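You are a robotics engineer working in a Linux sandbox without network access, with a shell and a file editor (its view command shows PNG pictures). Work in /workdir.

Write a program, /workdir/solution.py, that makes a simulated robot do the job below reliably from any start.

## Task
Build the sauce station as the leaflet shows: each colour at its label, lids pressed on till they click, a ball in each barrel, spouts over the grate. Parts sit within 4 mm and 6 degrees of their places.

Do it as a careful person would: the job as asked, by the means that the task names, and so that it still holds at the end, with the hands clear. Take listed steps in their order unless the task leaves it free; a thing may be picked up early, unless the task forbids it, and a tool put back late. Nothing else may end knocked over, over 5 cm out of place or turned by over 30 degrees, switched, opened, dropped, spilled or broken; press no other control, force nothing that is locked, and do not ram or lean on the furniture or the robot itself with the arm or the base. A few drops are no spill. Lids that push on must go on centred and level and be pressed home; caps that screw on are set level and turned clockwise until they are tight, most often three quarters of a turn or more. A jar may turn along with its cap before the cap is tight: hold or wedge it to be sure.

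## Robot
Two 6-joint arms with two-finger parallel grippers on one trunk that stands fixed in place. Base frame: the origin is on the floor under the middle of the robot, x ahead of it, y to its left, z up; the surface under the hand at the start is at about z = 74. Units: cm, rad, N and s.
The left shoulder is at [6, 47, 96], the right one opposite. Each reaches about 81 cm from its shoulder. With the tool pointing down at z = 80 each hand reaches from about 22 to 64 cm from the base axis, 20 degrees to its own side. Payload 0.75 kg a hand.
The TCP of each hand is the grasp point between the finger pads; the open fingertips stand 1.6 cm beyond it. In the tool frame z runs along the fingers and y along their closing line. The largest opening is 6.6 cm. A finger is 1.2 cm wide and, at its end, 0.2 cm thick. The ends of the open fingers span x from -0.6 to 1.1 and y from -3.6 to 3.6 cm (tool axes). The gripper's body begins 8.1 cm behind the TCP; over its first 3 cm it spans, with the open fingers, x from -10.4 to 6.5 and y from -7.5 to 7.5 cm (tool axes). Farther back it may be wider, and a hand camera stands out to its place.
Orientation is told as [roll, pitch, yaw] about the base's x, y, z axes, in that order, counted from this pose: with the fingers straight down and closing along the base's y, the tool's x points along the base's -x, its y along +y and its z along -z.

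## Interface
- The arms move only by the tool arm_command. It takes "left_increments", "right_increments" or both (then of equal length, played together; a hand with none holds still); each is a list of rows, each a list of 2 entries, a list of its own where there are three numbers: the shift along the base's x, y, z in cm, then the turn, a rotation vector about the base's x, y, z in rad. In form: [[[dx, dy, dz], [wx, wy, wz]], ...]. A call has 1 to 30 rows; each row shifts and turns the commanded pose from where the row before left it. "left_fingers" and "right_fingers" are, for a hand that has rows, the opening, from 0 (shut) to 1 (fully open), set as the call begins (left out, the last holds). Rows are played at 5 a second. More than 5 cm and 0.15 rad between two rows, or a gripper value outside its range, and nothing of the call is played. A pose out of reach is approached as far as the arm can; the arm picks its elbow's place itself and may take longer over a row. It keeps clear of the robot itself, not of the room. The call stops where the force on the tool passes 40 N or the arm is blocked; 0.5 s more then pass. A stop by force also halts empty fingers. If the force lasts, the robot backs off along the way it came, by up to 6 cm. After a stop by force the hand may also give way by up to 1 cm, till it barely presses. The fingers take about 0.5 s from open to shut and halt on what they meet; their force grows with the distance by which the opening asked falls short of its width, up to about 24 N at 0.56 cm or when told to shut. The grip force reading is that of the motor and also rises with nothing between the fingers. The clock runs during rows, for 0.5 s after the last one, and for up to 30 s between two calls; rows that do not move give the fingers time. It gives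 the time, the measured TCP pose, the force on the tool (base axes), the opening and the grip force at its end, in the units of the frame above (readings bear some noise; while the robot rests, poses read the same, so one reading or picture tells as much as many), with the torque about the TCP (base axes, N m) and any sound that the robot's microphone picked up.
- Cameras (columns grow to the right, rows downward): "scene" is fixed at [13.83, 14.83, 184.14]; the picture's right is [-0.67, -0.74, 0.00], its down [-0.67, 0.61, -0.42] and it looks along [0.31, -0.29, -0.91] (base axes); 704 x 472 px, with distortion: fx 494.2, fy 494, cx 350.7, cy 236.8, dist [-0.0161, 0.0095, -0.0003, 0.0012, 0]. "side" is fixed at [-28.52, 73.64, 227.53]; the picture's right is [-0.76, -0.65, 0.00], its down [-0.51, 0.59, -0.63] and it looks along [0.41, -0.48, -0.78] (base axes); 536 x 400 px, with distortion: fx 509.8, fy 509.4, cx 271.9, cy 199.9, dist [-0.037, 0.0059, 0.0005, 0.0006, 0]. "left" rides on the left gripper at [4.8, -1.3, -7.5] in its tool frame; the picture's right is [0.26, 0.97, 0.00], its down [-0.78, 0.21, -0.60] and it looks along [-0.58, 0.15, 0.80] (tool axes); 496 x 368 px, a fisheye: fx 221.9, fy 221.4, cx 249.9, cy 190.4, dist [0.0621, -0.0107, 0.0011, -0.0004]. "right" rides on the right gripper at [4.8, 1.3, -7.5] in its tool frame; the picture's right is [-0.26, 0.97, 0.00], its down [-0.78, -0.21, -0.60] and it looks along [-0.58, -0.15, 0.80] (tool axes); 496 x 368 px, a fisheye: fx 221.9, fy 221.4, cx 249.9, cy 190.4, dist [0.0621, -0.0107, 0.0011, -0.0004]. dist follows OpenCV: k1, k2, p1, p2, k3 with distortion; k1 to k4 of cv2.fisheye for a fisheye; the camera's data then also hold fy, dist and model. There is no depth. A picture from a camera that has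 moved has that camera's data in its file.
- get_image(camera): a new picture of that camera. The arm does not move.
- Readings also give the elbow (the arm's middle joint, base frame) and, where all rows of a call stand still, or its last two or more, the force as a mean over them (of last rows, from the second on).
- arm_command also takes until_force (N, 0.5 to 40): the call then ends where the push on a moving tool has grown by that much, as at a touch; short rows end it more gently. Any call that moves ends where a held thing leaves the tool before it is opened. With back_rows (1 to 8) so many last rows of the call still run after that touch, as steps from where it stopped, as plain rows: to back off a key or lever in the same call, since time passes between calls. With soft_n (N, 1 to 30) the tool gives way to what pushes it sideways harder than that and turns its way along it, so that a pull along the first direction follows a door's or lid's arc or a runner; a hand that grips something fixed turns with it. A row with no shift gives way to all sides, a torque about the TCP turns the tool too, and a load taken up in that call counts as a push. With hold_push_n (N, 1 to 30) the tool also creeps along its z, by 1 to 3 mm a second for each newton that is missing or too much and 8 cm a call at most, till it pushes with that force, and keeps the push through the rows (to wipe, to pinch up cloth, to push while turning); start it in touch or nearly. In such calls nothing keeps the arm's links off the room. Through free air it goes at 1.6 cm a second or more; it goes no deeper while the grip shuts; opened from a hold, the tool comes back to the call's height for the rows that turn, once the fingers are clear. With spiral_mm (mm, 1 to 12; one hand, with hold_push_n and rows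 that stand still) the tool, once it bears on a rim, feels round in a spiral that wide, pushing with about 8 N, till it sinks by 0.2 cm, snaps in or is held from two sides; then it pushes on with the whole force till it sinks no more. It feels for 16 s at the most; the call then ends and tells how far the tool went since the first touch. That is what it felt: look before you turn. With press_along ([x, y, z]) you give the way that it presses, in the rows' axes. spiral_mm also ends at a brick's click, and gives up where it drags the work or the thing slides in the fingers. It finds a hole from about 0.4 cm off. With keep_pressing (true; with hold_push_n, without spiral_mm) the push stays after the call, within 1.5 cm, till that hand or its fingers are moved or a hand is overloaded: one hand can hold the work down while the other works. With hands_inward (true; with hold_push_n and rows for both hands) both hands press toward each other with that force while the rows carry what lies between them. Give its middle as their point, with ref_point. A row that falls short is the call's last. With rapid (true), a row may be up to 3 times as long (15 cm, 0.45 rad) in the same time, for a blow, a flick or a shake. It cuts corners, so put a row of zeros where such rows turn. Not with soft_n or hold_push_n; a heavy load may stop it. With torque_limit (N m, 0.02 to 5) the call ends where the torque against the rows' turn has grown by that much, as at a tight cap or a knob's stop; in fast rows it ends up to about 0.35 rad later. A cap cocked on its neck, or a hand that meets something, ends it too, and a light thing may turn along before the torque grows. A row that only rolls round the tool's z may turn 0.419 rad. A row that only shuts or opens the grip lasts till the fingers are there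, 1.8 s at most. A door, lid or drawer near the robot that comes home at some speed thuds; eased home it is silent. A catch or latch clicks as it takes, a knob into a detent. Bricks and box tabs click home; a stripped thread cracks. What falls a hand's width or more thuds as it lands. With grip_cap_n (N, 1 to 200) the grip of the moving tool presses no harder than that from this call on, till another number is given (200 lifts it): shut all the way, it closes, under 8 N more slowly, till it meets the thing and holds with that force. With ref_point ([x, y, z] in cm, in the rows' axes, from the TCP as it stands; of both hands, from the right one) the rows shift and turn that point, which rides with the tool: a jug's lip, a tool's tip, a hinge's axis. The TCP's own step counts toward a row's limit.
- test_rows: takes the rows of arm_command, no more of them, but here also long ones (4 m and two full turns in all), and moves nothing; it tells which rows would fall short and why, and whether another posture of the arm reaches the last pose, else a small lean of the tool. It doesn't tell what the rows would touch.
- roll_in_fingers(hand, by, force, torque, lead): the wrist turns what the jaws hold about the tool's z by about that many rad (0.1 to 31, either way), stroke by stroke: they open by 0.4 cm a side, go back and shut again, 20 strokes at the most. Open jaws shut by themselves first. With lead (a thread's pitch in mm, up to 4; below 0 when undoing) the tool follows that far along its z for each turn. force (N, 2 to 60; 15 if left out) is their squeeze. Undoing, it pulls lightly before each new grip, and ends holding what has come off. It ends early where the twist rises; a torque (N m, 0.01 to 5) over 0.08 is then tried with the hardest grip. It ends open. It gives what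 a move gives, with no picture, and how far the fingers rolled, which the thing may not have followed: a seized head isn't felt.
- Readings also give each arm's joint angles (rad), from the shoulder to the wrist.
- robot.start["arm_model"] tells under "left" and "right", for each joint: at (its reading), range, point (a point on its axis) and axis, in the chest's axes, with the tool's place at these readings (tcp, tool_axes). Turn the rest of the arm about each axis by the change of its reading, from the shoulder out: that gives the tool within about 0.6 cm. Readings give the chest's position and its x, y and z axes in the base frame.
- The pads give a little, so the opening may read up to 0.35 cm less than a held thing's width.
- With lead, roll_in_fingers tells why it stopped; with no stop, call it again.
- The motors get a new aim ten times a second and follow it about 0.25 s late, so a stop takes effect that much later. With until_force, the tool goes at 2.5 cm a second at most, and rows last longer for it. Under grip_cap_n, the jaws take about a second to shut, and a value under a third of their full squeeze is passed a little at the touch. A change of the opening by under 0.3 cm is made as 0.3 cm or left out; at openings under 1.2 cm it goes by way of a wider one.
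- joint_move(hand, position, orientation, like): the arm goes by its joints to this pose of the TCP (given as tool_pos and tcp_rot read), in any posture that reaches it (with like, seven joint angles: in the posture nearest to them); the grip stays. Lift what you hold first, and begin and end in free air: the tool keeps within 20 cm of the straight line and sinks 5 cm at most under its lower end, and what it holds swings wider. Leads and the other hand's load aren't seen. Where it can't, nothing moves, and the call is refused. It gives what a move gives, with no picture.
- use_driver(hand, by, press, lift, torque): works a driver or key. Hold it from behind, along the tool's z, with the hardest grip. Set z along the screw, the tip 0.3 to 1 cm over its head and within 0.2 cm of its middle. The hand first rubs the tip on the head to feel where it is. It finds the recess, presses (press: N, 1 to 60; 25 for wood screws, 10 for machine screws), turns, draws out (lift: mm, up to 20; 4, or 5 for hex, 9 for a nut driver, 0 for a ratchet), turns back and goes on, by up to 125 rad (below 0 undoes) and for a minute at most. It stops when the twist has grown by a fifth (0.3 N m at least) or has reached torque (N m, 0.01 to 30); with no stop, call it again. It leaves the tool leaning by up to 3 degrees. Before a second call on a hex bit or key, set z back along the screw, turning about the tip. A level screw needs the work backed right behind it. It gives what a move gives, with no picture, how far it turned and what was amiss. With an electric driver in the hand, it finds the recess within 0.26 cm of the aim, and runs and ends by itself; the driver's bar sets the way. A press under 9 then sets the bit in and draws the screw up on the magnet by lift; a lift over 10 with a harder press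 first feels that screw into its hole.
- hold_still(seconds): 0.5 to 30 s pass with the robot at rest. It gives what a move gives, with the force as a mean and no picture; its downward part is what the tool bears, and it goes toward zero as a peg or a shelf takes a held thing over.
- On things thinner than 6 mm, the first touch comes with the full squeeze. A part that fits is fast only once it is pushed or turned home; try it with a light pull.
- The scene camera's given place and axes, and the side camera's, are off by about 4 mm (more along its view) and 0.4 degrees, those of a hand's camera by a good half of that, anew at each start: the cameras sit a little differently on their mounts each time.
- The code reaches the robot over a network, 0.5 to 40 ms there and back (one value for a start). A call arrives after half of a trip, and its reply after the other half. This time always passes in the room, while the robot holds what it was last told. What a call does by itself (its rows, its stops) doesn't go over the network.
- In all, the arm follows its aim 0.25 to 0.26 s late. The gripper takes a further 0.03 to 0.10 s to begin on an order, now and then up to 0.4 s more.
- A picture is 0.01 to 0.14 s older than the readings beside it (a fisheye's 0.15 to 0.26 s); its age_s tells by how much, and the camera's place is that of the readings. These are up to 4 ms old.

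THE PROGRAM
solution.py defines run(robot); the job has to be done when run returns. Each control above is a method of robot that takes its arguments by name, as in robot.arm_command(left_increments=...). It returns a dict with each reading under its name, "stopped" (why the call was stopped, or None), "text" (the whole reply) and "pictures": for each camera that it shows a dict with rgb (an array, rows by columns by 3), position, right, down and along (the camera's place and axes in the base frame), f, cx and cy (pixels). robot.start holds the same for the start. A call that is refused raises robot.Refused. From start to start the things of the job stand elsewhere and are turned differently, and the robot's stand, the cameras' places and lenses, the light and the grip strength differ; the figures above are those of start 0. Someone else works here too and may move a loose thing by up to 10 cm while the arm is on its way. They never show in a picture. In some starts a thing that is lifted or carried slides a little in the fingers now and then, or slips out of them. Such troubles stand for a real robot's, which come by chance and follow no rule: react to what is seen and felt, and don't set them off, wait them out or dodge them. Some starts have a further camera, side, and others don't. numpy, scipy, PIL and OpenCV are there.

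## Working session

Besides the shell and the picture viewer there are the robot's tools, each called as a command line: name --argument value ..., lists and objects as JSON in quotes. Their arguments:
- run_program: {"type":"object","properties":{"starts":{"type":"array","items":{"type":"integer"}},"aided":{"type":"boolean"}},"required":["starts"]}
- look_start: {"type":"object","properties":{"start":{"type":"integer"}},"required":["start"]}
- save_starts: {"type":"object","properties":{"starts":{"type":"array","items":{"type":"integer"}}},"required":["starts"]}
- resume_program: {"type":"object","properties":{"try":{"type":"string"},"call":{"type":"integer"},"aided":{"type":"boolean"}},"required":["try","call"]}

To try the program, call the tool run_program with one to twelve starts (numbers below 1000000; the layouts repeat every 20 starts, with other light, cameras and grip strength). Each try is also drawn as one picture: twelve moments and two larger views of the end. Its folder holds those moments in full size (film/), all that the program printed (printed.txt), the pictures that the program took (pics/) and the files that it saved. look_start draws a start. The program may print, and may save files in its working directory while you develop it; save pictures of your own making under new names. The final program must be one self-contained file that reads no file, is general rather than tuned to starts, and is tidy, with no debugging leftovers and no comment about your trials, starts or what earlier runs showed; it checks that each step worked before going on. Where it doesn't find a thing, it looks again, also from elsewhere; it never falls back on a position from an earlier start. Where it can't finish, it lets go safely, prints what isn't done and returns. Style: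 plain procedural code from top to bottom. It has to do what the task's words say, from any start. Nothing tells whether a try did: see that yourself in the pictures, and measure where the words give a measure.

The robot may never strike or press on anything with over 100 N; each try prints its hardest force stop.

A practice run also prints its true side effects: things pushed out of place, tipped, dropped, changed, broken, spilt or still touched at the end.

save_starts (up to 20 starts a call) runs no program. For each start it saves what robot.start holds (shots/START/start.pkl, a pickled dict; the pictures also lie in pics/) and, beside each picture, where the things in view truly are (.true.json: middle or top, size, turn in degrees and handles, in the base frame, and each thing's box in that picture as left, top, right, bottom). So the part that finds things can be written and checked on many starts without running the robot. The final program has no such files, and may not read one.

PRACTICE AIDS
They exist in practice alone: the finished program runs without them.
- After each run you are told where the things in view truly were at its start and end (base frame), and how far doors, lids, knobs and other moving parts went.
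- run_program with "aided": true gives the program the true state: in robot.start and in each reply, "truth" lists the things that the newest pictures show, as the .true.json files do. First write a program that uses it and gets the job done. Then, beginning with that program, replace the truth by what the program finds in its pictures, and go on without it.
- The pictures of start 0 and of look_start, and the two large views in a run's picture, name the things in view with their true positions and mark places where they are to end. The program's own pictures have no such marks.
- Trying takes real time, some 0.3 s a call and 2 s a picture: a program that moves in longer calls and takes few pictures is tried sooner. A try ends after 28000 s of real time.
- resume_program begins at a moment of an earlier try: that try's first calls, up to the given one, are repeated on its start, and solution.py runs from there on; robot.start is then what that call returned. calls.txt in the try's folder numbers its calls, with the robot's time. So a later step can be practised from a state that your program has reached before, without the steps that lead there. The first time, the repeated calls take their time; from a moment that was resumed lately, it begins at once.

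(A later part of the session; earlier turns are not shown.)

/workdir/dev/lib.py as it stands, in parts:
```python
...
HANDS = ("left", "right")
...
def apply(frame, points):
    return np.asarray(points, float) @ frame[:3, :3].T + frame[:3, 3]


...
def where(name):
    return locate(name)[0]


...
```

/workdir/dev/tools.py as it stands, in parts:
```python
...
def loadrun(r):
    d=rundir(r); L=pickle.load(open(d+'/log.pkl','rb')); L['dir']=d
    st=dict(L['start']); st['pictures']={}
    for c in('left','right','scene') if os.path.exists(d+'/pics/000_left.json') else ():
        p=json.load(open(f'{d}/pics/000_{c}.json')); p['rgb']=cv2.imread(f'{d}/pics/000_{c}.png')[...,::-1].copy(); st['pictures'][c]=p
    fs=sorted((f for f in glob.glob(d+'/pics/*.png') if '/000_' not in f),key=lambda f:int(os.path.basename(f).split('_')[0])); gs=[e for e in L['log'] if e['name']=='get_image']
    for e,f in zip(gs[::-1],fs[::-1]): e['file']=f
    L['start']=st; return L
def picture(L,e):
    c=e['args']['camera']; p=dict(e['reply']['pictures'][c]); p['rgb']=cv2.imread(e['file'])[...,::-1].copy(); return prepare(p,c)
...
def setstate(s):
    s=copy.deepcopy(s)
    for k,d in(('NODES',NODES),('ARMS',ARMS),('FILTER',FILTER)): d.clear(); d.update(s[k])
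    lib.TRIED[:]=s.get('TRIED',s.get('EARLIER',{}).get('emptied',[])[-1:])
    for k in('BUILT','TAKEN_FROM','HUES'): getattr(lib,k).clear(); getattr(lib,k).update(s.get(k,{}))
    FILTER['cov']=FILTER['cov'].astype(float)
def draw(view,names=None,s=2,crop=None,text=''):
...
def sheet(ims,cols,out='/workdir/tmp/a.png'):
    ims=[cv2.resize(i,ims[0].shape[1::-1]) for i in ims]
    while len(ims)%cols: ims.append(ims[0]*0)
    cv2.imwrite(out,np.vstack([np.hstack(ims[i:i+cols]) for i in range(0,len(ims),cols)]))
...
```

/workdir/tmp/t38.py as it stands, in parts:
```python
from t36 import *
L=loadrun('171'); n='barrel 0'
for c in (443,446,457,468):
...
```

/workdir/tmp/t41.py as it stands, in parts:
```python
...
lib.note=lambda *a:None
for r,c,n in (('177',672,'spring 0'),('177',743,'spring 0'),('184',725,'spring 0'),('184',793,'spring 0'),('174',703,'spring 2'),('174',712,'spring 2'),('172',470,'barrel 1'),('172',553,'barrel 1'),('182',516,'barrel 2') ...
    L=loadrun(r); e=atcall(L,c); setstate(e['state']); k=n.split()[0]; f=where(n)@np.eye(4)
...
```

run_program --starts '[242,161,210,163,169,219]' --aided true

```text
start 242: the program ran to its end; ended at 386 s after 172 calls; force stops 0; side effects: none; picture: runs/027_start242/film.png
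truly, at the start (base frame, cm): sauce station middle [54.0, -8.5, 77.3], turned -150.0 degrees; brown sauce jar middle [58.8, 12.5, 79.4], turned -90.0 degrees; pump barrel middle [49.0, -27.3, 80.4], turned -92.0 degrees; valve ball middle [39.8, 28.2, 75.2], turned -90.0 degrees; pump spring middle [41.5, -27.5, 76.6], turned -92.0 degrees; brown plunger middle [59.2, -40.8, 79.1], turned -92.0 degrees; yellow sauce jar middle [58.8, 29.9, 79.4], turned -90.0 degrees; pump barrel middle [48.8, -33.9, 80.4], turned -92.0 degrees; valve ball middle [39.8, 21.2, 75.2], turned -90.0 degrees; pump spring middle [41.3, -33.9, 76.6], turned -92.0 degrees; yellow plunger middle [59.6, -27.7, 79.1], turned -92.0 degrees; red sauce jar middle [58.8, 21.2, 79.4], turned -90.0 degrees; pump barrel middle [48.5, -40.5, 80.4], turned -92.0 degrees; valve ball middle [39.8, 14.2, 75.2], turned -90.0 degrees; pump spring middle [41.1, -40.3, 76.6], turned -92.0 degrees; red plunger middle [59.4, -34.2, 79.1], turned -92.0 degrees
truly, at the end (base frame, cm): sauce station middle [40.3, -6.7, 77.3], turned -91.0 degrees; brown sauce jar middle [58.7, 12.6, 79.4], turned -90.0 degrees; pump barrel middle [49.0, -27.0, 80.4], turned -91.0 degrees; valve ball middle [39.8, 28.4, 75.2], turned -89.0 degrees; pump spring middle [41.5, -27.1, 76.6], turned -92.0 degrees; brown plunger middle [59.1, -40.6, 79.0], turned -91.0 degrees; yellow sauce jar middle [58.8, 30.0, 79.4], turned -90.0 degrees; pump barrel middle [48.8, -33.6, 80.4], turned -91.0 degrees; valve ball middle [39.8, 21.4, 75.2], turned -90.0 degrees; pump spring middle [41.3, -33.5, 76.6], turned -92.0 degrees; yellow plunger middle [59.6, -27.2, 79.0], turned -94.0 degrees; red sauce jar middle [58.8, 21.3, 79.4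], turned -90.0 degrees; pump barrel middle [48.5, -40.2, 80.4], turned -92.0 degrees; valve ball middle [39.7, 14.4, 75.2], turned -90.0 degrees; pump spring middle [41.0, -39.9, 76.6], turned -92.0 degrees; red plunger middle [59.4, -33.7, 79.0], turned -96.0 degrees
shift 0.8
mishap 150 grate the grate does not sit right
The sauce station is built.
calls 172 real 291 cpu 30

start 161: the program ran to its end; ended at 213 s after 90 calls; force stops 0; side effects: none; picture: runs/027_start161/film.png
truly, at the start (base frame, cm): sauce station middle [43.6, -4.4, 77.3], turned -88.0 degrees; brown sauce jar middle [53.8, 17.5, 79.4], turned -90.0 degrees; pump barrel middle [40.7, -24.7, 80.4], turned -87.0 degrees; valve ball middle [34.8, 33.2, 75.2], turned -90.0 degrees; pump spring middle [33.2, -25.7, 76.6], turned -87.0 degrees; brown plunger middle [52.0, -37.3, 79.1], turned -87.0 degrees; yellow sauce jar middle [53.8, 34.9, 79.4], turned -90.0 degrees; pump barrel middle [41.0, -31.3, 80.4], turned -87.0 degrees; valve ball middle [34.8, 26.2, 75.2], turned -90.0 degrees; pump spring middle [33.5, -32.1, 76.6], turned -87.0 degrees; yellow plunger middle [51.3, -24.1, 79.1], turned -87.0 degrees; red sauce jar middle [53.8, 26.2, 79.4], turned -90.0 degrees; pump barrel middle [41.4, -37.9, 80.4], turned -87.0 degrees; valve ball middle [34.8, 19.2, 75.2], turned -90.0 degrees; pump spring middle [33.9, -38.4, 76.6], turned -87.0 degrees; red plunger middle [51.6, -30.7, 79.1], turned -87.0 degrees
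truly, at the end (base frame, cm): sauce station middle [38.0, -2.9, 77.3], turned -87.0 degrees; brown sauce jar middle [53.8, 17.5, 79.4], turned -90.0 degrees; pump barrel middle [40.6, -24.4, 80.4], turned -84.0 degrees; valve ball middle [34.8, 33.2, 75.2], turned -90.0 degrees; pump spring middle [33.2, -25.2, 76.6], turned -86.0 degrees; brown plunger middle [52.0, -36.9, 79.0], turned -86.0 degrees; yellow sauce jar middle [53.8, 34.9, 79.4], turned -90.0 degrees; pump barrel middle [41.0, -30.9, 80.4], turned -86.0 degrees; valve ball middle [34.8, 26.2, 75.2], turned -90.0 degrees; pump spring middle [33.5, -31.6, 76.6], turned -87.0 degrees; yellow plunger middle [51.2, -23.7, 79.0], turned -86.0 degrees; red sauce jar middle [53.8, 26.2, 79.4], turned -90.0 degrees; pump barrel middle [41.4, -37.5, 80.4], turned -86.0 degrees; valve ball middle [34.8, 19.2, 75.2], turned -90.0 degrees; pump spring middle [33.9, -38.0, 76.6], turned -87.0 degrees; red plunger middle [51.6, -30.3, 79.0], turned -87.0 degrees
shift -0.45
mishap 68 grate the grate does not sit right
The sauce station is built.
calls 90 real 160 cpu 22

start 210: the program ran to its end; ended at 240 s after 99 calls; force stops 0; side effects: none; picture: runs/027_start210/film.png
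truly, at the start (base frame, cm): sauce station middle [43.7, -4.5, 77.3], turned -86.0 degrees; brown sauce jar middle [48.8, 17.5, 79.4], turned -90.0 degrees; pump barrel middle [37.1, -25.5, 80.4], turned -84.0 degrees; valve ball middle [29.8, 33.2, 75.2], turned -90.0 degrees; pump spring middle [29.7, -26.8, 76.6], turned -84.0 degrees; brown plunger middle [49.1, -37.4, 79.1], turned -84.0 degrees; yellow sauce jar middle [48.8, 34.9, 79.4], turned -90.0 degrees; pump barrel middle [37.8, -32.0, 80.4], turned -84.0 degrees; valve ball middle [29.8, 26.2, 75.2], turned -90.0 degrees; pump spring middle [30.4, -33.2, 76.6], turned -84.0 degrees; yellow plunger middle [47.6, -24.3, 79.1], turned -84.0 degrees; red sauce jar middle [48.8, 26.2, 79.4], turned -90.0 degrees; pump barrel middle [38.5, -38.6, 80.4], turned -84.0 degrees; valve ball middle [29.8, 19.2, 75.2], turned -90.0 degrees; pump spring middle [31.1, -39.5, 76.6], turned -84.0 degrees; red plunger middle [48.4, -30.9, 79.1], turned -84.0 degrees
truly, at the end (base frame, cm): sauce station middle [36.6, -2.8, 77.3], turned -84.0 degrees; brown sauce jar middle [48.8, 17.5, 79.4], turned -90.0 degrees; pump barrel middle [37.2, -23.6, 80.4], turned -84.0 degrees; valve ball middle [29.8, 33.2, 75.2], turned -90.0 degrees; pump spring middle [29.8, -24.9, 76.6], turned -84.0 degrees; brown plunger middle [49.1, -35.6, 79.0], turned -84.0 degrees; yellow sauce jar middle [48.8, 34.9, 79.4], turned -90.0 degrees; pump barrel middle [37.9, -30.3, 80.4], turned -83.0 degrees; valve ball middle [29.8, 26.2, 75.2], turned -90.0 degrees; pump spring middle [30.5, -31.3, 76.6], turned -84.0 degrees; yellow plunger middle [47.7, -22.3, 79.0], turned -88.0 degrees; red sauce jar middle [48.8, 26.2, 79.4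], turned -90.0 degrees; pump barrel middle [38.6, -36.8, 80.4], turned -84.0 degrees; valve ball middle [29.8, 19.2, 75.2], turned -90.0 degrees; pump spring middle [31.1, -37.6, 76.6], turned -84.0 degrees; red plunger middle [48.4, -29.0, 79.0], turned -86.0 degrees
shift 0.8
mishap 70 grate the grate does not sit right
The sauce station is built.
calls 99 real 193 cpu 25

start 163: the program ran to its end; ended at 339 s after 148 calls; force stops 1, the hardest at 40 N; side effects: none; picture: runs/027_start163/film.png
truly, at the start (base frame, cm): sauce station middle [53.5, -4.0, 77.3], turned 84.0 degrees; brown sauce jar middle [60.5, 18.4, 79.4], turned -90.0 degrees; pump barrel middle [44.9, -24.5, 80.4], turned -90.0 degrees; valve ball middle [41.5, 34.1, 75.2], turned -90.0 degrees; pump spring middle [37.4, -25.0, 76.6], turned -90.0 degrees; brown plunger middle [55.6, -37.6, 79.1], turned -90.0 degrees; yellow sauce jar middle [60.5, 35.8, 79.4], turned -90.0 degrees; pump barrel middle [45.0, -31.1, 80.4], turned -90.0 degrees; valve ball middle [41.5, 27.1, 75.2], turned -90.0 degrees; pump spring middle [37.5, -31.4, 76.6], turned -90.0 degrees; yellow plunger middle [55.5, -24.4, 79.1], turned -90.0 degrees; red sauce jar middle [60.5, 27.1, 79.4], turned -90.0 degrees; pump barrel middle [45.0, -37.7, 80.4], turned -90.0 degrees; valve ball middle [41.5, 20.1, 75.2], turned -90.0 degrees; pump spring middle [37.5, -37.8, 76.6], turned -90.0 degrees; red plunger middle [55.6, -31.0, 79.1], turned -90.0 degrees
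truly, at the end (base frame, cm): sauce station middle [44.3, -4.3, 77.3], turned -4.0 degrees; brown sauce jar middle [60.5, 18.4, 79.4], turned -90.0 degrees; pump barrel middle [44.9, -24.1, 80.4], turned -87.0 degrees; valve ball middle [41.5, 34.1, 75.2], turned -90.0 degrees; pump spring middle [37.4, -24.6, 76.6], turned -89.0 degrees; brown plunger middle [55.7, -37.2, 79.0], turned -90.0 degrees; yellow sauce jar middle [60.5, 35.8, 79.4], turned -90.0 degrees; pump barrel middle [45.0, -30.7, 80.4], turned -89.0 degrees; valve ball middle [41.5, 27.1, 75.2], turned -90.0 degrees; pump spring middle [37.5, -31.0, 76.6], turned -89.0 degrees; yellow plunger middle [55.5, -23.9, 79.0], turned -91.0 degrees; red sauce jar middle [60.5, 27.1, 79.4], turned -90.0 degrees; pump barrel middle [45.0, -37.3, 80.4], turned -90.0 degrees; valve ball middle [41.5, 20.1, 75.2], turned -90.0 degrees; pump spring middle [37.6, -37.4, 76.6], turned -89.0 degrees; red plunger middle [55.6, -30.4, 79.0], turned -94.0 degrees
shift -0.45
mishap 126 grate the grate does not sit right
The sauce station is built.
calls 148 real 252 cpu 26

start 169: the program ran to its end; ended at 522 s after 240 calls; force stops 0; side effects: none; picture: runs/027_start169/film.png
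truly, at the start (base frame, cm): sauce station middle [41.9, -14.2, 77.3], turned 166.0 degrees; brown sauce jar middle [51.0, 6.3, 79.4], turned -95.0 degrees; pump barrel middle [40.0, -33.1, 80.4], turned -90.0 degrees; valve ball middle [33.3, 23.5, 75.2], turned -95.0 degrees; pump spring middle [32.5, -33.6, 76.6], turned -90.0 degrees; brown plunger middle [50.6, -46.4, 79.1], turned -90.0 degrees; yellow sauce jar middle [52.4, 23.7, 79.4], turned -95.0 degrees; pump barrel middle [40.0, -39.7, 80.4], turned -90.0 degrees; valve ball middle [32.7, 16.5, 75.2], turned -95.0 degrees; pump spring middle [32.5, -40.0, 76.6], turned -90.0 degrees; yellow plunger middle [50.7, -33.2, 79.1], turned -90.0 degrees; red sauce jar middle [51.7, 15.0, 79.4], turned -95.0 degrees; pump barrel middle [36.9, -46.0, 80.4], turned -93.0 degrees; valve ball middle [32.2, 9.5, 75.2], turned -95.0 degrees; pump spring middle [32.4, -46.4, 76.6], turned -90.0 degrees; red plunger middle [50.6, -39.8, 79.1], turned -90.0 degrees
truly, at the end (base frame, cm): sauce station middle [43.6, -7.4, 77.3], turned -3.0 degrees; brown sauce jar middle [51.0, 6.3, 79.4], turned -95.0 degrees; pump barrel middle [40.0, -32.6, 80.4], turned -90.0 degrees; valve ball middle [33.3, 23.5, 75.2], turned -95.0 degrees; pump spring middle [32.5, -33.1, 76.6], turned -91.0 degrees; brown plunger middle [50.6, -45.9, 79.0], turned -90.0 degrees; yellow sauce jar middle [52.4, 23.7, 79.4], turned -95.0 degrees; pump barrel middle [40.0, -39.2, 80.4], turned -92.0 degrees; valve ball middle [32.7, 16.5, 75.2], turned -95.0 degrees; pump spring middle [32.5, -39.5, 76.6], turned -90.0 degrees; yellow plunger middle [50.6, -32.6, 79.0], turned -91.0 degrees; red sauce jar middle [51.7, 15.0, 79.4],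 turned -95.0 degrees; pump barrel middle [37.0, -45.5, 80.4], turned -92.0 degrees; valve ball middle [32.2, 9.5, 75.2], turned -95.0 degrees; pump spring middle [32.5, -45.9, 76.6], turned -90.0 degrees; red plunger middle [50.6, -39.2, 79.0], turned -90.0 degrees
shift 0.45
mishap 218 grate the grate does not sit right
The sauce station is built.
calls 240 real 370 cpu 41

start 219: the program ran to its end; ended at 294 s after 124 calls; force stops 0; side effects: none; picture: runs/027_start219/film.png
truly, at the start (base frame, cm): sauce station middle [55.5, -3.9, 77.3], turned -44.0 degrees; brown sauce jar middle [58.8, 17.5, 79.4], turned -90.0 degrees; pump barrel middle [47.7, -25.0, 80.4], turned -87.0 degrees; valve ball middle [39.8, 33.2, 75.2], turned -90.0 degrees; pump spring middle [40.2, -25.9, 76.6], turned -87.0 degrees; brown plunger middle [59.0, -37.6, 79.1], turned -87.0 degrees; yellow sauce jar middle [58.8, 34.9, 79.4], turned -90.0 degrees; pump barrel middle [48.0, -31.6, 80.4], turned -87.0 degrees; valve ball middle [39.8, 26.2, 75.2], turned -90.0 degrees; pump spring middle [40.6, -32.3, 76.6], turned -87.0 degrees; yellow plunger middle [58.3, -24.4, 79.1], turned -87.0 degrees; red sauce jar middle [58.8, 26.2, 79.4], turned -90.0 degrees; pump barrel middle [48.4, -38.2, 80.4], turned -87.0 degrees; valve ball middle [39.8, 19.2, 75.2], turned -90.0 degrees; pump spring middle [40.9, -38.6, 76.6], turned -87.0 degrees; red plunger middle [58.6, -31.0, 79.1], turned -87.0 degrees
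truly, at the end (base frame, cm): sauce station middle [46.8, -5.5, 77.3], turned -3.0 degrees; brown sauce jar middle [58.8, 17.5, 79.4], turned -90.0 degrees; pump barrel middle [47.6, -24.6, 80.4], turned -87.0 degrees; valve ball middle [39.8, 33.2, 75.2], turned -90.0 degrees; pump spring middle [40.2, -25.4, 76.6], turned -87.0 degrees; brown plunger middle [58.9, -37.2, 79.0], turned -86.0 degrees; yellow sauce jar middle [58.8, 34.9, 79.4], turned -90.0 degrees; pump barrel middle [48.0, -31.2, 80.4], turned -87.0 degrees; valve ball middle [39.8, 26.2, 75.2], turned -90.0 degrees; pump spring middle [40.5, -31.8, 76.6], turned -87.0 degrees; yellow plunger middle [58.2, -23.9, 79.0], turned -88.0 degrees; red sauce jar middle [58.8, 26.2, 79.4], turned -90.0 degrees; pump barrel middle [48.4, -37.7, 80.4], turned -87.0 degrees; valve ball middle [39.8, 19.2, 75.2], turned -90.0 degrees; pump spring middle [40.9, -38.2, 76.6], turned -87.0 degrees; red plunger middle [58.6, -30.4, 79.0], turned -89.0 degrees
shift -2.5
mishap 102 grate the grate does not sit right
The sauce station is built.
calls 124 real 219 cpu 25
```

```bash
cd /workdir && for s in 242 161 210 163 169 219; do echo "== $s"; grep -E "placed|slot shift|STOPPED|at grip|down|plan" runs/027_start$s/notes.txt | awk '{printf "%s | ", $0} END {print ""}' | cut -c1-1500; done; cat > tmp/v1.py <<'EOF'
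import sys; sys.path.insert(0,'dev')
from tools import *
ims=[]
for s in sys.argv[1:]:
    L=loadrun(s); G=[e for e in L['log'] if e['name']=='get_image']
    for e in G[-6:-5]+G[-3:-2]:
        im=cv2.imread(e['file']); 
        if e['args']['camera']=='scene':
            setstate(e['state']); v=picture(L,e); im=draw(v,['fingers'][:0] or ['jar tray'],s=5,crop=(apply(where('station'),(0,-2,2)),230))
        else: im=im[::-1,::-1].copy()
        ims.append(cv2.resize(im,(496,400)))
sheet(ims,4)
EOF
./py tmp/v1.py 242 161 210 163 169 219
```

```text
== 242
[118] plan grate right 13.73 5.05 1 | [121] slot shift right camera 0.01 | [123] slot shift right camera -0.03 | [125] down [ 0.15 -0.18  0.25] | [128] at grip [-0.06 -0.07 -0.21] | [131] slot shift right camera -0.02 | [138] slot shift right camera 0.09 | [143] slot shift right camera 0.02 | [150] slot shift right camera -0.61 | [150] slot shift right camera 0. | [150] placed grate [-0.23 -0.79  0.42] 0.8 -179.7 | [162] slot shift right camera -0.01 | [164] slot shift right camera -0.01 | [164] placed grate [-0.03  0.13 -0.08] 0.56 -179.93 | 
== 161
[38] plan grate right 14.08 5.05 1 | [41] slot shift right camera 0.03 | [43] slot shift right camera -0.01 | [44] down [-0.01 -0.07  0.21] | [44] at grip [ 0.03 -0.07 -0.21] | [47] slot shift right camera 0.05 | [54] slot shift right camera 0.2 | [61] slot shift right camera 0.02 | [68] slot shift right camera 0.46 | [68] slot shift right camera 0. | [68] placed grate [-0.22  0.43  0.2 ] 1.12 -179.88 | [82] placed grate [-0.16 -0.16 -0.05] 0.75 -179.75 | 
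== 210
[41] plan grate right 13.49 5.05 1 | [44] slot shift right camera 0.01 | [46] slot shift right camera -0.01 | [47] down [0.   0.02 0.16] | [47] at grip [ 0.01  0.02 -0.16] | [50] slot shift right camera 0.04 | [57] slot shift right camera 0.05 | [63] slot shift right camera 0.03 | [70] slot shift right camera -0.59 | [70] slot shift right camera 0.01 | [70] placed grate [ 0.04 -0.84  0.28] 1.86 179.61 | [82] slot shift right camera 0.01 | [84] slot shift right camera 0.01 | [87] slot shift left camera -0.06 | [90] placed grate [-0.17 -0.1   0.01] 1.23 179.97 | 
== 163
[84] STOPPED stopped in row 5 (left hand): the force on the tool passed its limit at 40 N (the readings are from after the stop); the commanded pose is now the measured one | [93] plan grate right 13.38 5.05 1 | [97] slot shift right camera -0.01 | [99] slot shift right camera -0.02 | [100] down [ 0.   -0.16  0.23] | [105] at grip [-0.02 -0.1  -0.23] | [108] slot shift right camera 0.04 | [115] slot shift right camera -0.06 | [119] slot shift right camera -0.02 | [126] slot shift right camera -0.17 | [126] placed grate [-0.44 -0.16  0.2 ] 1.22 0.13 | [138] slot shift right camera -0.01 | [140] slot shift right camera -0.01 | [140] placed grate [ 0.11 -0.03 -0.12] 0.54 -0.21 | 
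== 169
[187] plan grate right 8.05 0.05 1 | [190] slot shift right camera 0.03 | [192] slot shift right camera 0.01 | [193] down [ 0.09 -0.01  0.24] | [194] at grip [-0.08 -0.05 -0.18] | [197] slot shift right camera -0. | [204] slot shift right camera -0.05 | [211] slot shift right camera -0.03 | [218] slot shift right camera 0.16 | [218] placed grate [ 0.45 -0.09  0.36] 0.95 -0.34 | [230] slot shift right camera 0.02 | [232] slot shift right camera 0.02 | [232] placed grate [-0.03 -0.02 -0.01] 0.54 -0.02 | 
== 219
[72] plan grate right 13.44 5.05 1 | [75] slot shift right camera 0.02 | [77] slot shift right camera -0.01 | [78] down [0.05 0.   0.19] | [78] at grip [-0.03  0.   -0.19] | [81] slot shift right camera -0.01 | [88] slot shift right camera -0.15 | [95] slot shift right camera -0.04 | [102] slot shift right camera -2.51 | [102] slot shift right camera 0.02 | [102] placed grate [-2.5  -0.06  0.29] 1.79 0.52 | [114] slot shift right camera -0.01 | [116] slot shift right camera -0.01 | [116] placed grate [ 0.14 -0.12 -0.09] 0.65 0.19 | 
```

View /workdir/tmp/a.png

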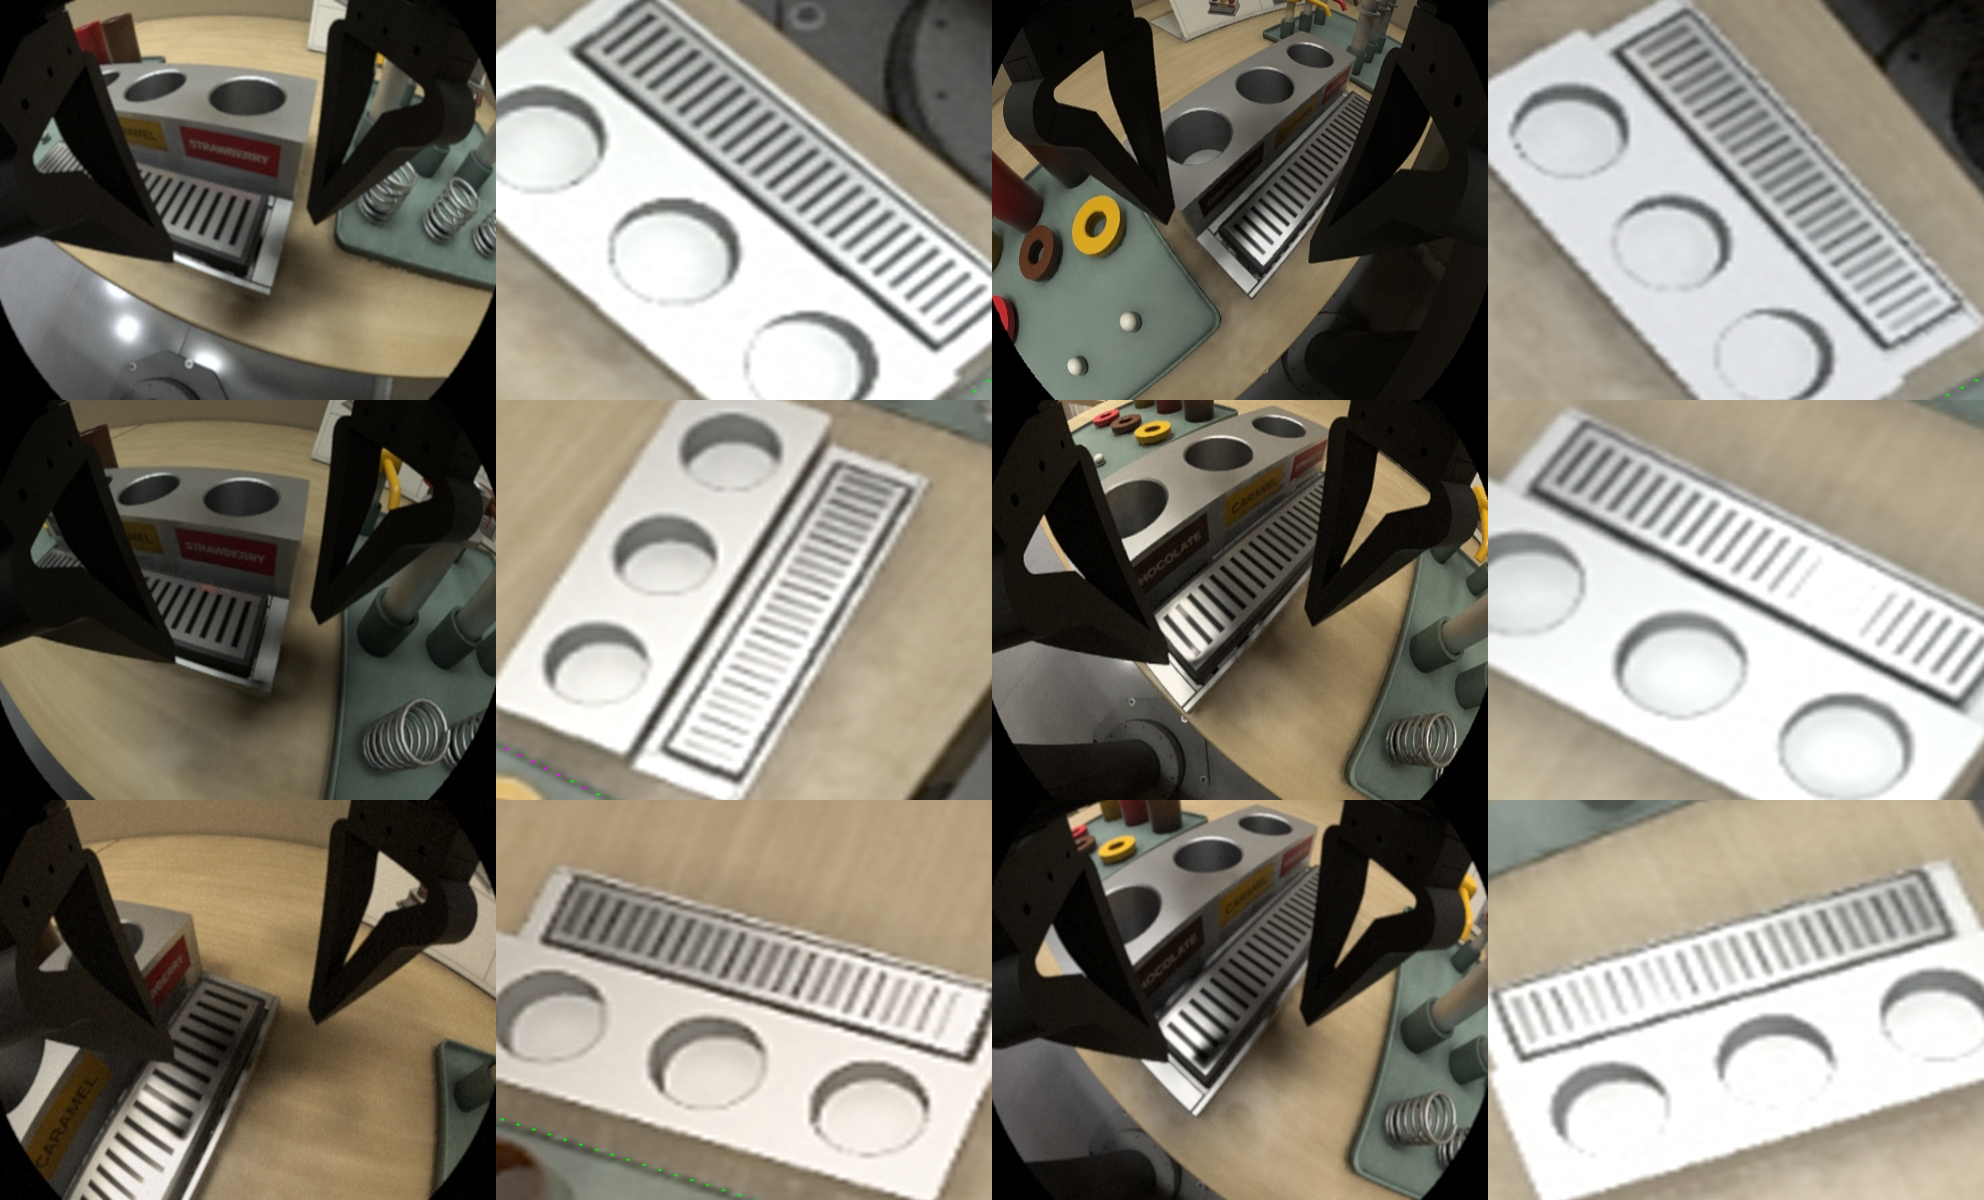

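```bash
cd /workdir && cat > tmp/v2.py <<'EOF'
import sys; sys.path.insert(0,'dev')
from tools import *
for s in sys.argv[1:]:
    L=loadrun(s); last=None
    for e in L['log']:
        if e['name']!='get_image': continue
        t=[t['centre'] for t in e['reply'].get('truth',[]) if t['name']=='red plunger' or 'red plunger' in t['name']]
        if t and t[0]!=last: print(s,e['call'],t[0],end=' | '); last=t[0]
    print()
EOF
./py tmp/v2.py 210 161 169; sed -n '/\[41\]/,/\[58\]/p' runs/027_start210/notes.txt; cat dev/see.py | head -30; ./py dev/see.py 210 4 480 44 46 50 57
```

```text
210 6 [48.4, -30.9, 79.1] | 210 50 [48.2, -30.2, 79.0] | 210 82 [48.4, -29.0, 79.0] | 
161 6 [51.6, -30.7, 79.1] | 161 47 [51.6, -30.3, 79.0] | 
169 5 [50.6, -39.8, 79.1] | 169 197 [50.6, -39.2, 79.0] | 
[41] plan grate right 13.49 5.05 1
[44] slot shift right camera 0.01
[44] slots 8.64
[44] before grate 0.72
[44] slots 8.64
[46] slot shift right camera -0.01
[46] slots 9.07
[46] before grate 0.75
[46] slots 9.07
[47] down [0.   0.02 0.16]
[47] at grip [ 0.01  0.02 -0.16]
[48] grip grate 4.93
[50] slot shift right camera 0.04
[50] lifted grate 0.82 4.93
[50] place grate 1 4.45 180.
[53] tight route right -0.94 [2.5  1.05] {'left': 0.6}
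[57] slot shift right camera 0.05
[57] align [-0.21 -0.33  1.12] [ 0.38 -0.8  -0.17] [0.66, 0.74] [0.66, 0.67]
[57] slots 1.36
[57] slots 10.65
[63] slot shift right camera 0.03
[63] align [ 0.03 -0.08 -0.17] [0.16 0.13 0.39] [0.73, 0.7] [0.67, 0.67]
[63] slots 1.89
[65] lowered 0.36 [ 0.08 -0.04  0.  ] 15.96
[69] inspect grate left 0.74
[69] slots 2.17
[70] slot shift right camera -0.59
[70] slot shift right camera 0.01
[70] inspect grate right 0.54
[70] slots 14.71
[70] placed grate [ 0.04 -0.84  0.28] 1.86 179.61
[70] MISHAP grate the grate does not sit right
[82] astray right {'pump tray': 0.03} 0.73
[82] slot shift right camera 0.01
[83] inspect grate left None
[84] slot shift right camera 0.01
[84] inspect grate right None
[87] slot shift left camera -0.06
[87] inspect grate left 0.78
[87] slots 10.7
[90] inspect grate right 0.84
[90] slots 4.82
[90] placed grate [-0.17 -0.1   0.01] 1.23 179.97
from tools import *
# see.py RUN cols size item...   item = call[:thing[:half cm[:z]]][+]   (+ draws the fitted edges)
def atcall(L,c):
    return [e for e in L['log'] if e['name']=='get_image' and e['call']>=c][0]
def tile(L,item,size):
    over=item.endswith('+'); p=item.rstrip('+').split(':'); e=atcall(L,int(p[0])); setstate(e['state']); v=picture(L,e)
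    if over: v['report']=observe(v)
    own=NODES[v['camera']]['parent']; c=np.array([v['cx'],v['cy']]); h=184
    if len(p)>1:
        n=p[1].replace('_',' '); pt=apply(where(n),(0,0,float(p[3])) if len(p)>3 else middle_of(NODES[n]['kind'])); loc=apply(inverse(where(v['camera'])),pt)
        c=project(v,loc); h=v['f']*(float(p[2]) if len(p)>2 else 6)/np.linalg.norm(loc)
    s=size/2/h; M=np.array([[s,0,size/2-s*c[0]],[0,s,size/2-s*c[1]]])
    im=cv2.warpAffine((255*(v['rgb'][...,::-1]/255.)**.75).astype(np.uint8),M,(size,size),flags=cv2.INTER_CUBIC)
    if over:
        for n,ed in visible_edges(v,things()).items():
            px,nr,w,_=edge_rows(v,relative(v,n)[0],*ed[:2]); off,wo=edge_offsets(v,px,nr,.7)
            for u,o,k in zip(px@M[:,:2].T+M[:,2],off,wo): cv2.circle(im,tuple(np.round(u*16).astype(int).tolist()),16,(0,255,0) if k>.1 and abs(o)<1.1 else (255,0,255),-1,cv2.LINE_AA,4)
    im=(im[::-1,::-1] if own else im).copy(); cv2.putText(im,f"{e['call']} {v['camera'][:1]}",(4,16),0,.55,(0,255,255),1); return im
if __name__=='__main__':
    Ls={}; run_=sys.argv[1]; ims=[]
    for it in sys.argv[4:]:
        if it[0]=='@': run_=it[1:]; continue
        if run_ not in Ls: Ls[run_]=loadrun(run_)
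        ims.append(tile(Ls[run_],it,int(sys.argv[3])))
    sheet(ims,int(sys.argv[2]))
```

View /workdir/tmp/a.png

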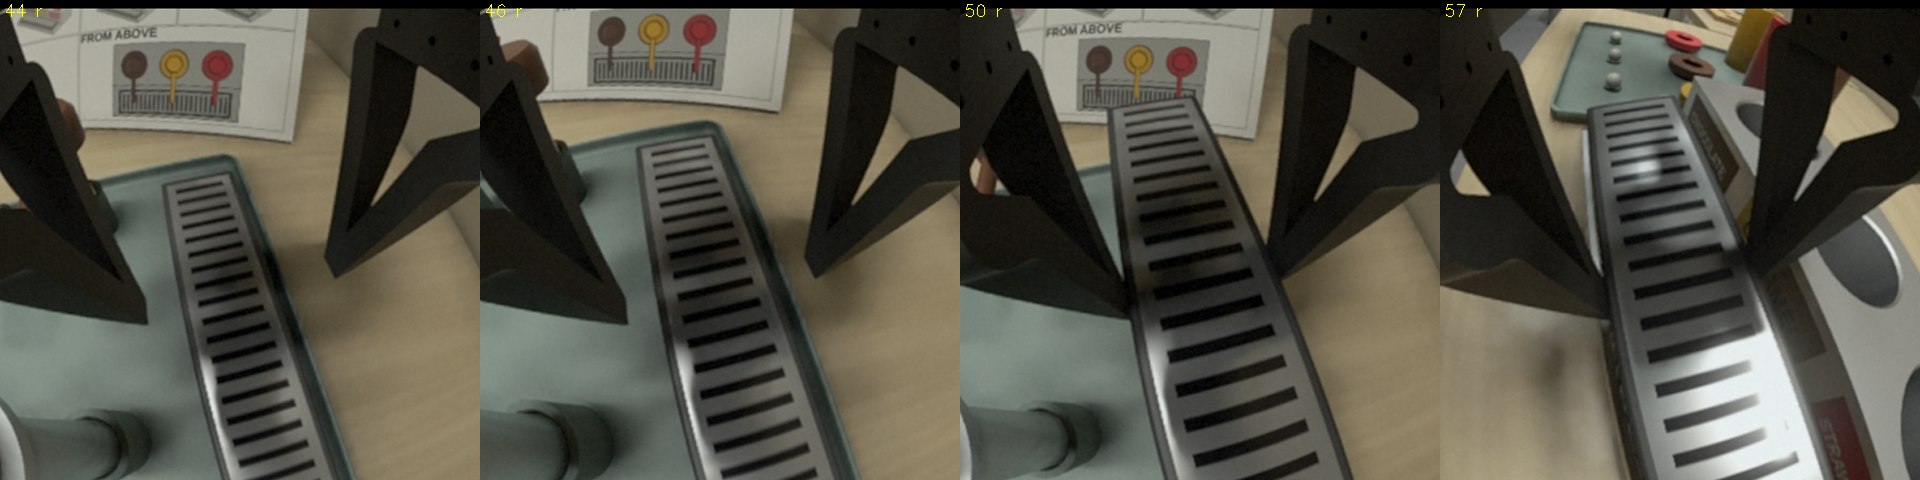

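```bash
cd /workdir && cat > tmp/v3.py <<'EOF'
import sys; sys.path.insert(0,'dev')
from tools import *
for d in sorted(glob.glob('runs/02[3-7]_start*')):
    if not os.path.exists(d+'/log.pkl'): continue
    L=loadrun(d); last=None; o=[]; g=None
    for e in L['log']:
        if e['name']!='get_image': continue
        N=e['state']['NODES']
        if g is None and N.get('grate',{}).get('parent')=='right': g=e['call']
        if N.get('barrel 0',{}).get('parent') in HANDS or N.get('barrel 1',{}).get('parent') in HANDS or N.get('barrel 2',{}).get('parent') in HANDS: break
        t=[t['centre'] for t in e['reply'].get('truth',[]) if 'red plunger' in t['name']]
        if t and (last is None or np.abs(np.subtract(t[0],last)).max()>.15): o.append(f"{e['call']}:{t[0][:2]}"); last=t[0]
    print(d[5:],'grip',g,*o)
EOF
./py tmp/v3.py; ./py dev/calls.py 210 2>/dev/null | sed -n 50,84p; cat dev/calls.py
```

```text
023_start200 grip 77
023_start201 grip 94
023_start203 grip 102
023_start205 grip 49
023_start206 grip 77
023_start210 grip 49
023_start211 grip 53
023_start212 grip 67
023_start214 grip 68
023_start216 grip 118
023_start217 grip 81
023_start219 grip 54
024_start223 grip 128 6:[55.6, -31.0] 128:[55.5, -30.6]
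024_start225 grip 54 6:[65.9, -27.8]
026_start242 grip 100 6:[59.4, -34.2] 100:[59.5, -33.9]
027_start161 grip 47 6:[51.6, -30.7] 47:[51.6, -30.3]
027_start163 grip 108 6:[55.6, -31.0] 108:[55.6, -30.4]
027_start169 grip 197 5:[50.6, -39.8] 197:[50.6, -39.2]
027_start210 grip 50 6:[48.4, -30.9] 50:[48.2, -30.2] 82:[48.4, -29.0]
027_start219 grip 81 6:[58.6, -31.0] 81:[58.6, -30.4]
027_start242 grip 131 6:[59.4, -34.2] 63:[59.4, -34.4] 131:[59.4, -33.7]
from tools import *
L=loadrun(sys.argv[1]); a,b=int(sys.argv[2]),int(sys.argv[3])
for e in L['log']:
    if a<=e['call']<=b:
        r=e['reply']
        if e['name']=='get_image':
            if len(sys.argv)>4: print(e['call'],'pic',[(t['centre'],t['tilt']) for t in r.get('truth',[]) if sys.argv[4] in t['name']])
            continue
        h='left' if 'left_increments' in e['args'] or e['args'].get('hand')=='left' else 'right'
        rows=np.array(e['args'].get(h+'_increments',[[[0,0,0],[0,0,0]]]))
        print(e['call'],e['name'][:5],h[0],len(rows),'sum',rows.sum(0)[0],'t',r['time'],'pos',r[h+'_tool_pos'],'q',np.delete(r[h+'_joint angles'],2),'F',np.round(r[h+'_force']).astype(int),'w',r[h+'_gripper_width'],r[h+'_finger_force'],(r['stopped'] or '')[:60],r['text'].split('heard')[1][:30] if 'heard' in r['text'] else '')
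```

```bash
cd /workdir && ./py dev/calls.py 210 46 82 "red plunger" | cut -c1-190; cat > tmp/v4.py <<'EOF'
import sys; sys.path.insert(0,'dev')
from tools import *
L=loadrun('210')
for e in L['log']:
    if e['name']=='get_image' and 44<=e['call']<=84:
        print(e['call'],e['args']['camera'],[(t['name'][-7:],t['centre'][:2]) for t in e['reply'].get('truth',[]) if 'spring' in t['name'] or 'barrel' in t['name']])
e=[e for e in L['log'] if e['call']==50][0]; setstate(e['state'])
for e in L['log']:
    if 51<=e['call']<=56: print(e['call'],e['name'],list(e['args']))
EOF
./py tmp/v4.py
```

```text
46 pic [([48.4, -30.9, 79.1], 2)]
47 arm_c r 6 sum [-0.01 -0.02 -2.8 ] t 124.9 pos [43.99, -45.36, 76.92] q [ 0.04  0.52  1.89 -0.01  0.84 -0.09] F [2 0 9] w 6.58 0.1  
48 arm_c r 6 sum [0 0 0] t 126.9 pos [44.0, -45.5, 76.92] q [ 0.04  0.52  1.89 -0.01  0.84 -0.09] F [ 0 -1  8] w 4.93 33.2  
49 arm_c r 9 sum [0.71 0.11 7.69] t 129.2 pos [43.84, -45.37, 82.81] q [ 0.05  0.39  1.86 -0.01  1.01 -0.09] F [ 0  0 -7] w 4.93 33.0  
50 pic [([48.2, -30.2, 79.0], 4)]
51 arm_c l 30 sum [  4.72 -35.92 -16.83] t 136.4 pos [34.5, 14.44, 89.61] q [ 0.66  0.21  1.97  0.65  0.74 -1.4 ] F [-6  6  1] w 6.61 0.1  
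52 arm_c l 3 sum [-0.11 -0.21 -0.15] t 137.6 pos [34.39, 14.11, 89.39] q [ 0.67  0.22  1.97  0.65  0.74 -1.4 ] F [-5  6  1] w 6.61 0.1  
53 pic [([48.2, -30.2, 79.0], 4)]
54 arm_c r 30 sum [ 0.51 19.9  12.65] t 146.3 pos [44.81, -25.58, 96.68] q [ 0.57  0.35  1.41 -0.14  1.44 -0.25] F [-9 -6 -4] w 4.93 32.8  
55 arm_c r 23 sum [-13.67  22.21 -16.03] t 151.4 pos [31.46, -3.25, 80.77] q [ 1.15  0.69  1.41 -0.33  1.02 -0.36] F [1 1 2] w 4.93 33.2  
56 pic [([48.2, -30.2, 79.0], 4)]
57 pic [([48.2, -30.2, 79.0], 4)]
58 arm_c r 4 sum [ 0.28  0.71 -0.85] t 153.6 pos [31.59, -2.99, 79.53] q [ 1.16  0.72  1.41 -0.35  1.   -0.34] F [-3 -8  1] w 4.93 33.3  
59 arm_c r 3 sum [ 0.34 -0.16 -0.  ] t 154.7 pos [31.66, -2.98, 79.5] q [ 1.16  0.73  1.41 -0.35  1.   -0.33] F [-3 -7  0] w 4.93 32.7  
60 arm_c r 3 sum [-0.3   0.21  0.02] t 155.8 pos [31.64, -2.89, 79.53] q [ 1.16  0.73  1.4  -0.36  1.   -0.33] F [-2 -4  1] w 4.93 32.8  
61 arm_c r 3 sum [ 0.21 -0.35 -0.  ] t 156.9 pos [31.65, -2.96, 79.49] q [ 1.16  0.73  1.4  -0.35  1.   -0.33] F [-1 -4  0] w 4.93 33.2  
62 pic [([48.2, -30.2, 79.0], 4)]
63 pic [([48.2, -30.2, 79.0], 4)]
64 arm_c r 6 sum [-0.17 -0.19 -1.4 ] t 159.6 pos [31.71, -2.96, 78.82] q [ 1.16  0.74  1.41 -0.36  0.98 -0.33] F [-1  2  9] w 4.93 33.1  
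65 pic [([48.2, -30.2, 79.0], 4)]
66 arm_c r 4 sum [0 0 0] t 162.3 pos [31.77, -2.95, 78.88] q [ 1.16  0.74  1.4  -0.36  0.98 -0.33] F [0 0 0] w 5.74 0.1  
67 arm_c r 7 sum [0.29 0.69 6.69] t 164.2 pos [31.8, -2.9, 83.0] q [ 1.15  0.67  1.38 -0.34  1.07 -0.37] F [-1 -1 -5] w 5.74 0.0  
68 arm_c r 5 sum [-0.08 -0.05  2.1 ] t 165.7 pos [31.79, -2.88, 85.07] q [ 1.15  0.64  1.36 -0.32  1.12 -0.39] F [-1 -1 -5] w 6.61 0.0  
69 pic [([48.2, -30.2, 79.0], 4)]
70 pic [([48.2, -30.2, 79.0], 4)]
71 arm_c l 6 sum [ 0.26 -0.17  4.52] t 168.5 pos [34.57, 13.91, 92.46] q [ 0.67  0.17  1.92  0.59  0.81 -1.33] F [-1  0 -5] w 6.61 0.2  
72 arm_c r 6 sum [-0.1  -0.06  3.17] t 170.3 pos [31.83, -2.83, 88.21] q [ 1.15  0.59  1.32 -0.31  1.2  -0.41] F [ 0 -2 -4] w 6.61 0.0  
73 arm_c l 30 sum [-5.14 36.26 11.94] t 177.3 pos [30.09, 49.74, 105.93] q [-0.13 -0.46  2.02  0.02  1.47 -0.15] F [ 5 -1  0] w 6.61 0.1  
74 arm_c l 2 sum [0 0 0] t 178.2 pos [30.06, 49.74, 105.93] q [-0.13 -0.46  2.02  0.02  1.47 -0.15] F [ 5 -1  0] w 6.61 0.0  
75 arm_c r 18 sum [  1.98 -15.88  -3.22] t 182.4 pos [33.63, -18.26, 86.28] q [ 0.8   0.32  1.83  0.01  1.01 -0.03] F [ 6  6 -2] w 6.61 0.1  
76 pic [([48.2, -30.2, 79.0], 4)]
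77 arm_c r 12 sum [-0.48  0.07 -9.51] t 185.9 pos [33.9, -17.88, 79.18] q [ 0.81  0.47  1.88  0.    0.79 -0.04] F [-2  0 20] w 0.0 25.7  
78 arm_c r 12 sum [-0.04  2.97  0.27] t 188.9 pos [34.08, -15.86, 79.09] q [ 0.84  0.51  1.8  -0.01  0.84 -0.  ] F [ -6 -13  17] w 0.0 25.7  
79 arm_c r 12 sum [ 0.66 -2.75  1.1 ] t 191.8 pos [34.04, -17.42, 79.32] q [ 0.81  0.47  1.87  0.    0.79 -0.04] F [ 4 12  8] w 0.0 25.6  
80 arm_c r 12 sum [-0.04 -0.03  8.24] t 194.8 pos [33.53, -18.48, 86.03] q [ 0.8   0.32  1.83  0.    1.01 -0.02] F [-2 -1 -5] w 0.0 26.6  
81 arm_c r 7 sum [-2.66  2.7  -6.08] t 197.9 pos [31.43, -15.4, 81.59] q [ 0.9   0.41  1.88 -0.02  0.83  0.24] F [2 2 3] w 6.58 0.0  
82 pic [([48.4, -29.0, 79.0], 4)]
44 right [(' barrel', [37.1, -25.5]), (' spring', [29.7, -26.8]), (' barrel', [37.8, -32.0]), (' spring', [30.4, -33.2]), (' barrel', [38.5, -38.6]), (' spring', [31.1, -39.5])]
46 right [(' barrel', [37.1, -25.5]), (' spring', [29.7, -26.8]), (' barrel', [37.8, -32.0]), (' spring', [30.4, -33.2]), (' barrel', [38.5, -38.6]), (' spring', [31.1, -39.5])]
50 right [(' barrel', [37.0, -25.0]), (' spring', [29.6, -26.2]), (' barrel', [37.7, -31.6]), (' spring', [30.3, -32.6]), (' barrel', [38.5, -38.1]), (' spring', [31.0, -39.0])]
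53 left [(' barrel', [37.0, -25.0]), (' spring', [29.6, -26.2]), (' barrel', [37.7, -31.6]), (' spring', [30.3, -32.6]), (' barrel', [38.5, -38.1]), (' spring', [31.0, -39.0])]
56 left [(' barrel', [37.0, -25.0]), (' spring', [29.6, -26.2]), (' barrel', [37.7, -31.6]), (' spring', [30.3, -32.6]), (' barrel', [38.5, -38.1]), (' spring', [31.0, -39.0])]
57 right [(' barrel', [37.0, -25.0]), (' spring', [29.6, -26.2]), (' barrel', [37.7, -31.6]), (' spring', [30.3, -32.6]), (' barrel', [38.5, -38.1]), (' spring', [31.0, -39.0])]
62 left [(' barrel', [37.0, -25.0]), (' spring', [29.6, -26.2]), (' barrel', [37.7, -31.6]), (' spring', [30.3, -32.6]), (' barrel', [38.5, -38.1]), (' spring', [31.0, -39.0])]
63 right [(' barrel', [37.0, -25.0]), (' spring', [29.6, -26.2]), (' barrel', [37.7, -31.6]), (' spring', [30.3, -32.6]), (' barrel', [38.5, -38.1]), (' spring', [31.0, -39.0])]
65 left [(' barrel', [37.0, -25.0]), (' spring', [29.6, -26.2]), (' barrel', [37.7, -31.6]), (' spring', [30.3, -32.6]), (' barrel', [38.5, -38.1]), (' spring', [31.0, -39.0])]
69 left [(' barrel', [37.0, -25.0]), (' spring', [29.6, -26.2]), (' barrel', [37.7, -31.6]), (' spring', [30.3, -32.6]), (' barrel', [38.5, -38.1]), (' spring', [31.0, -39.0])]
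70 right [(' barrel', [37.0, -25.0]), (' spring', [29.6, -26.2]), (' barrel', [37.7, -31.6]), (' spring', [30.3, -32.6]), (' barrel', [38.5, -38.1]), (' spring', [31.0, -39.0])]
76 right [(' barrel', [37.0, -25.0]), (' spring', [29.6, -26.2]), (' barrel', [37.7, -31.6]), (' spring', [30.3, -32.6]), (' barrel', [38.5, -38.1]), (' spring', [31.0, -39.0])]
82 right [(' barrel', [37.2, -23.6]), (' spring', [29.8, -24.9]), (' barrel', [37.9, -30.3]), (' spring', [30.5, -31.3]), (' barrel', [38.6, -36.8]), (' spring', [31.1, -37.6])]
83 left [(' barrel', [37.2, -23.6]), (' spring', [29.8, -24.9]), (' barrel', [37.9, -30.3]), (' spring', [30.5, -31.3]), (' barrel', [38.6, -36.8]), (' spring', [31.1, -37.6])]
84 right [(' barrel', [37.2, -23.6]), (' spring', [29.8, -24.9]), (' barrel', [37.9, -30.3]), (' spring', [30.5, -31.3]), (' barrel', [38.6, -36.8]), (' spring', [31.1, -37.6])]
51 arm_command ['left_increments', 'left_fingers']
52 arm_command ['left_increments', 'left_fingers']
53 get_image ['camera']
54 arm_command ['right_increments']
55 arm_command ['right_increments']
56 get_image ['camera']
```

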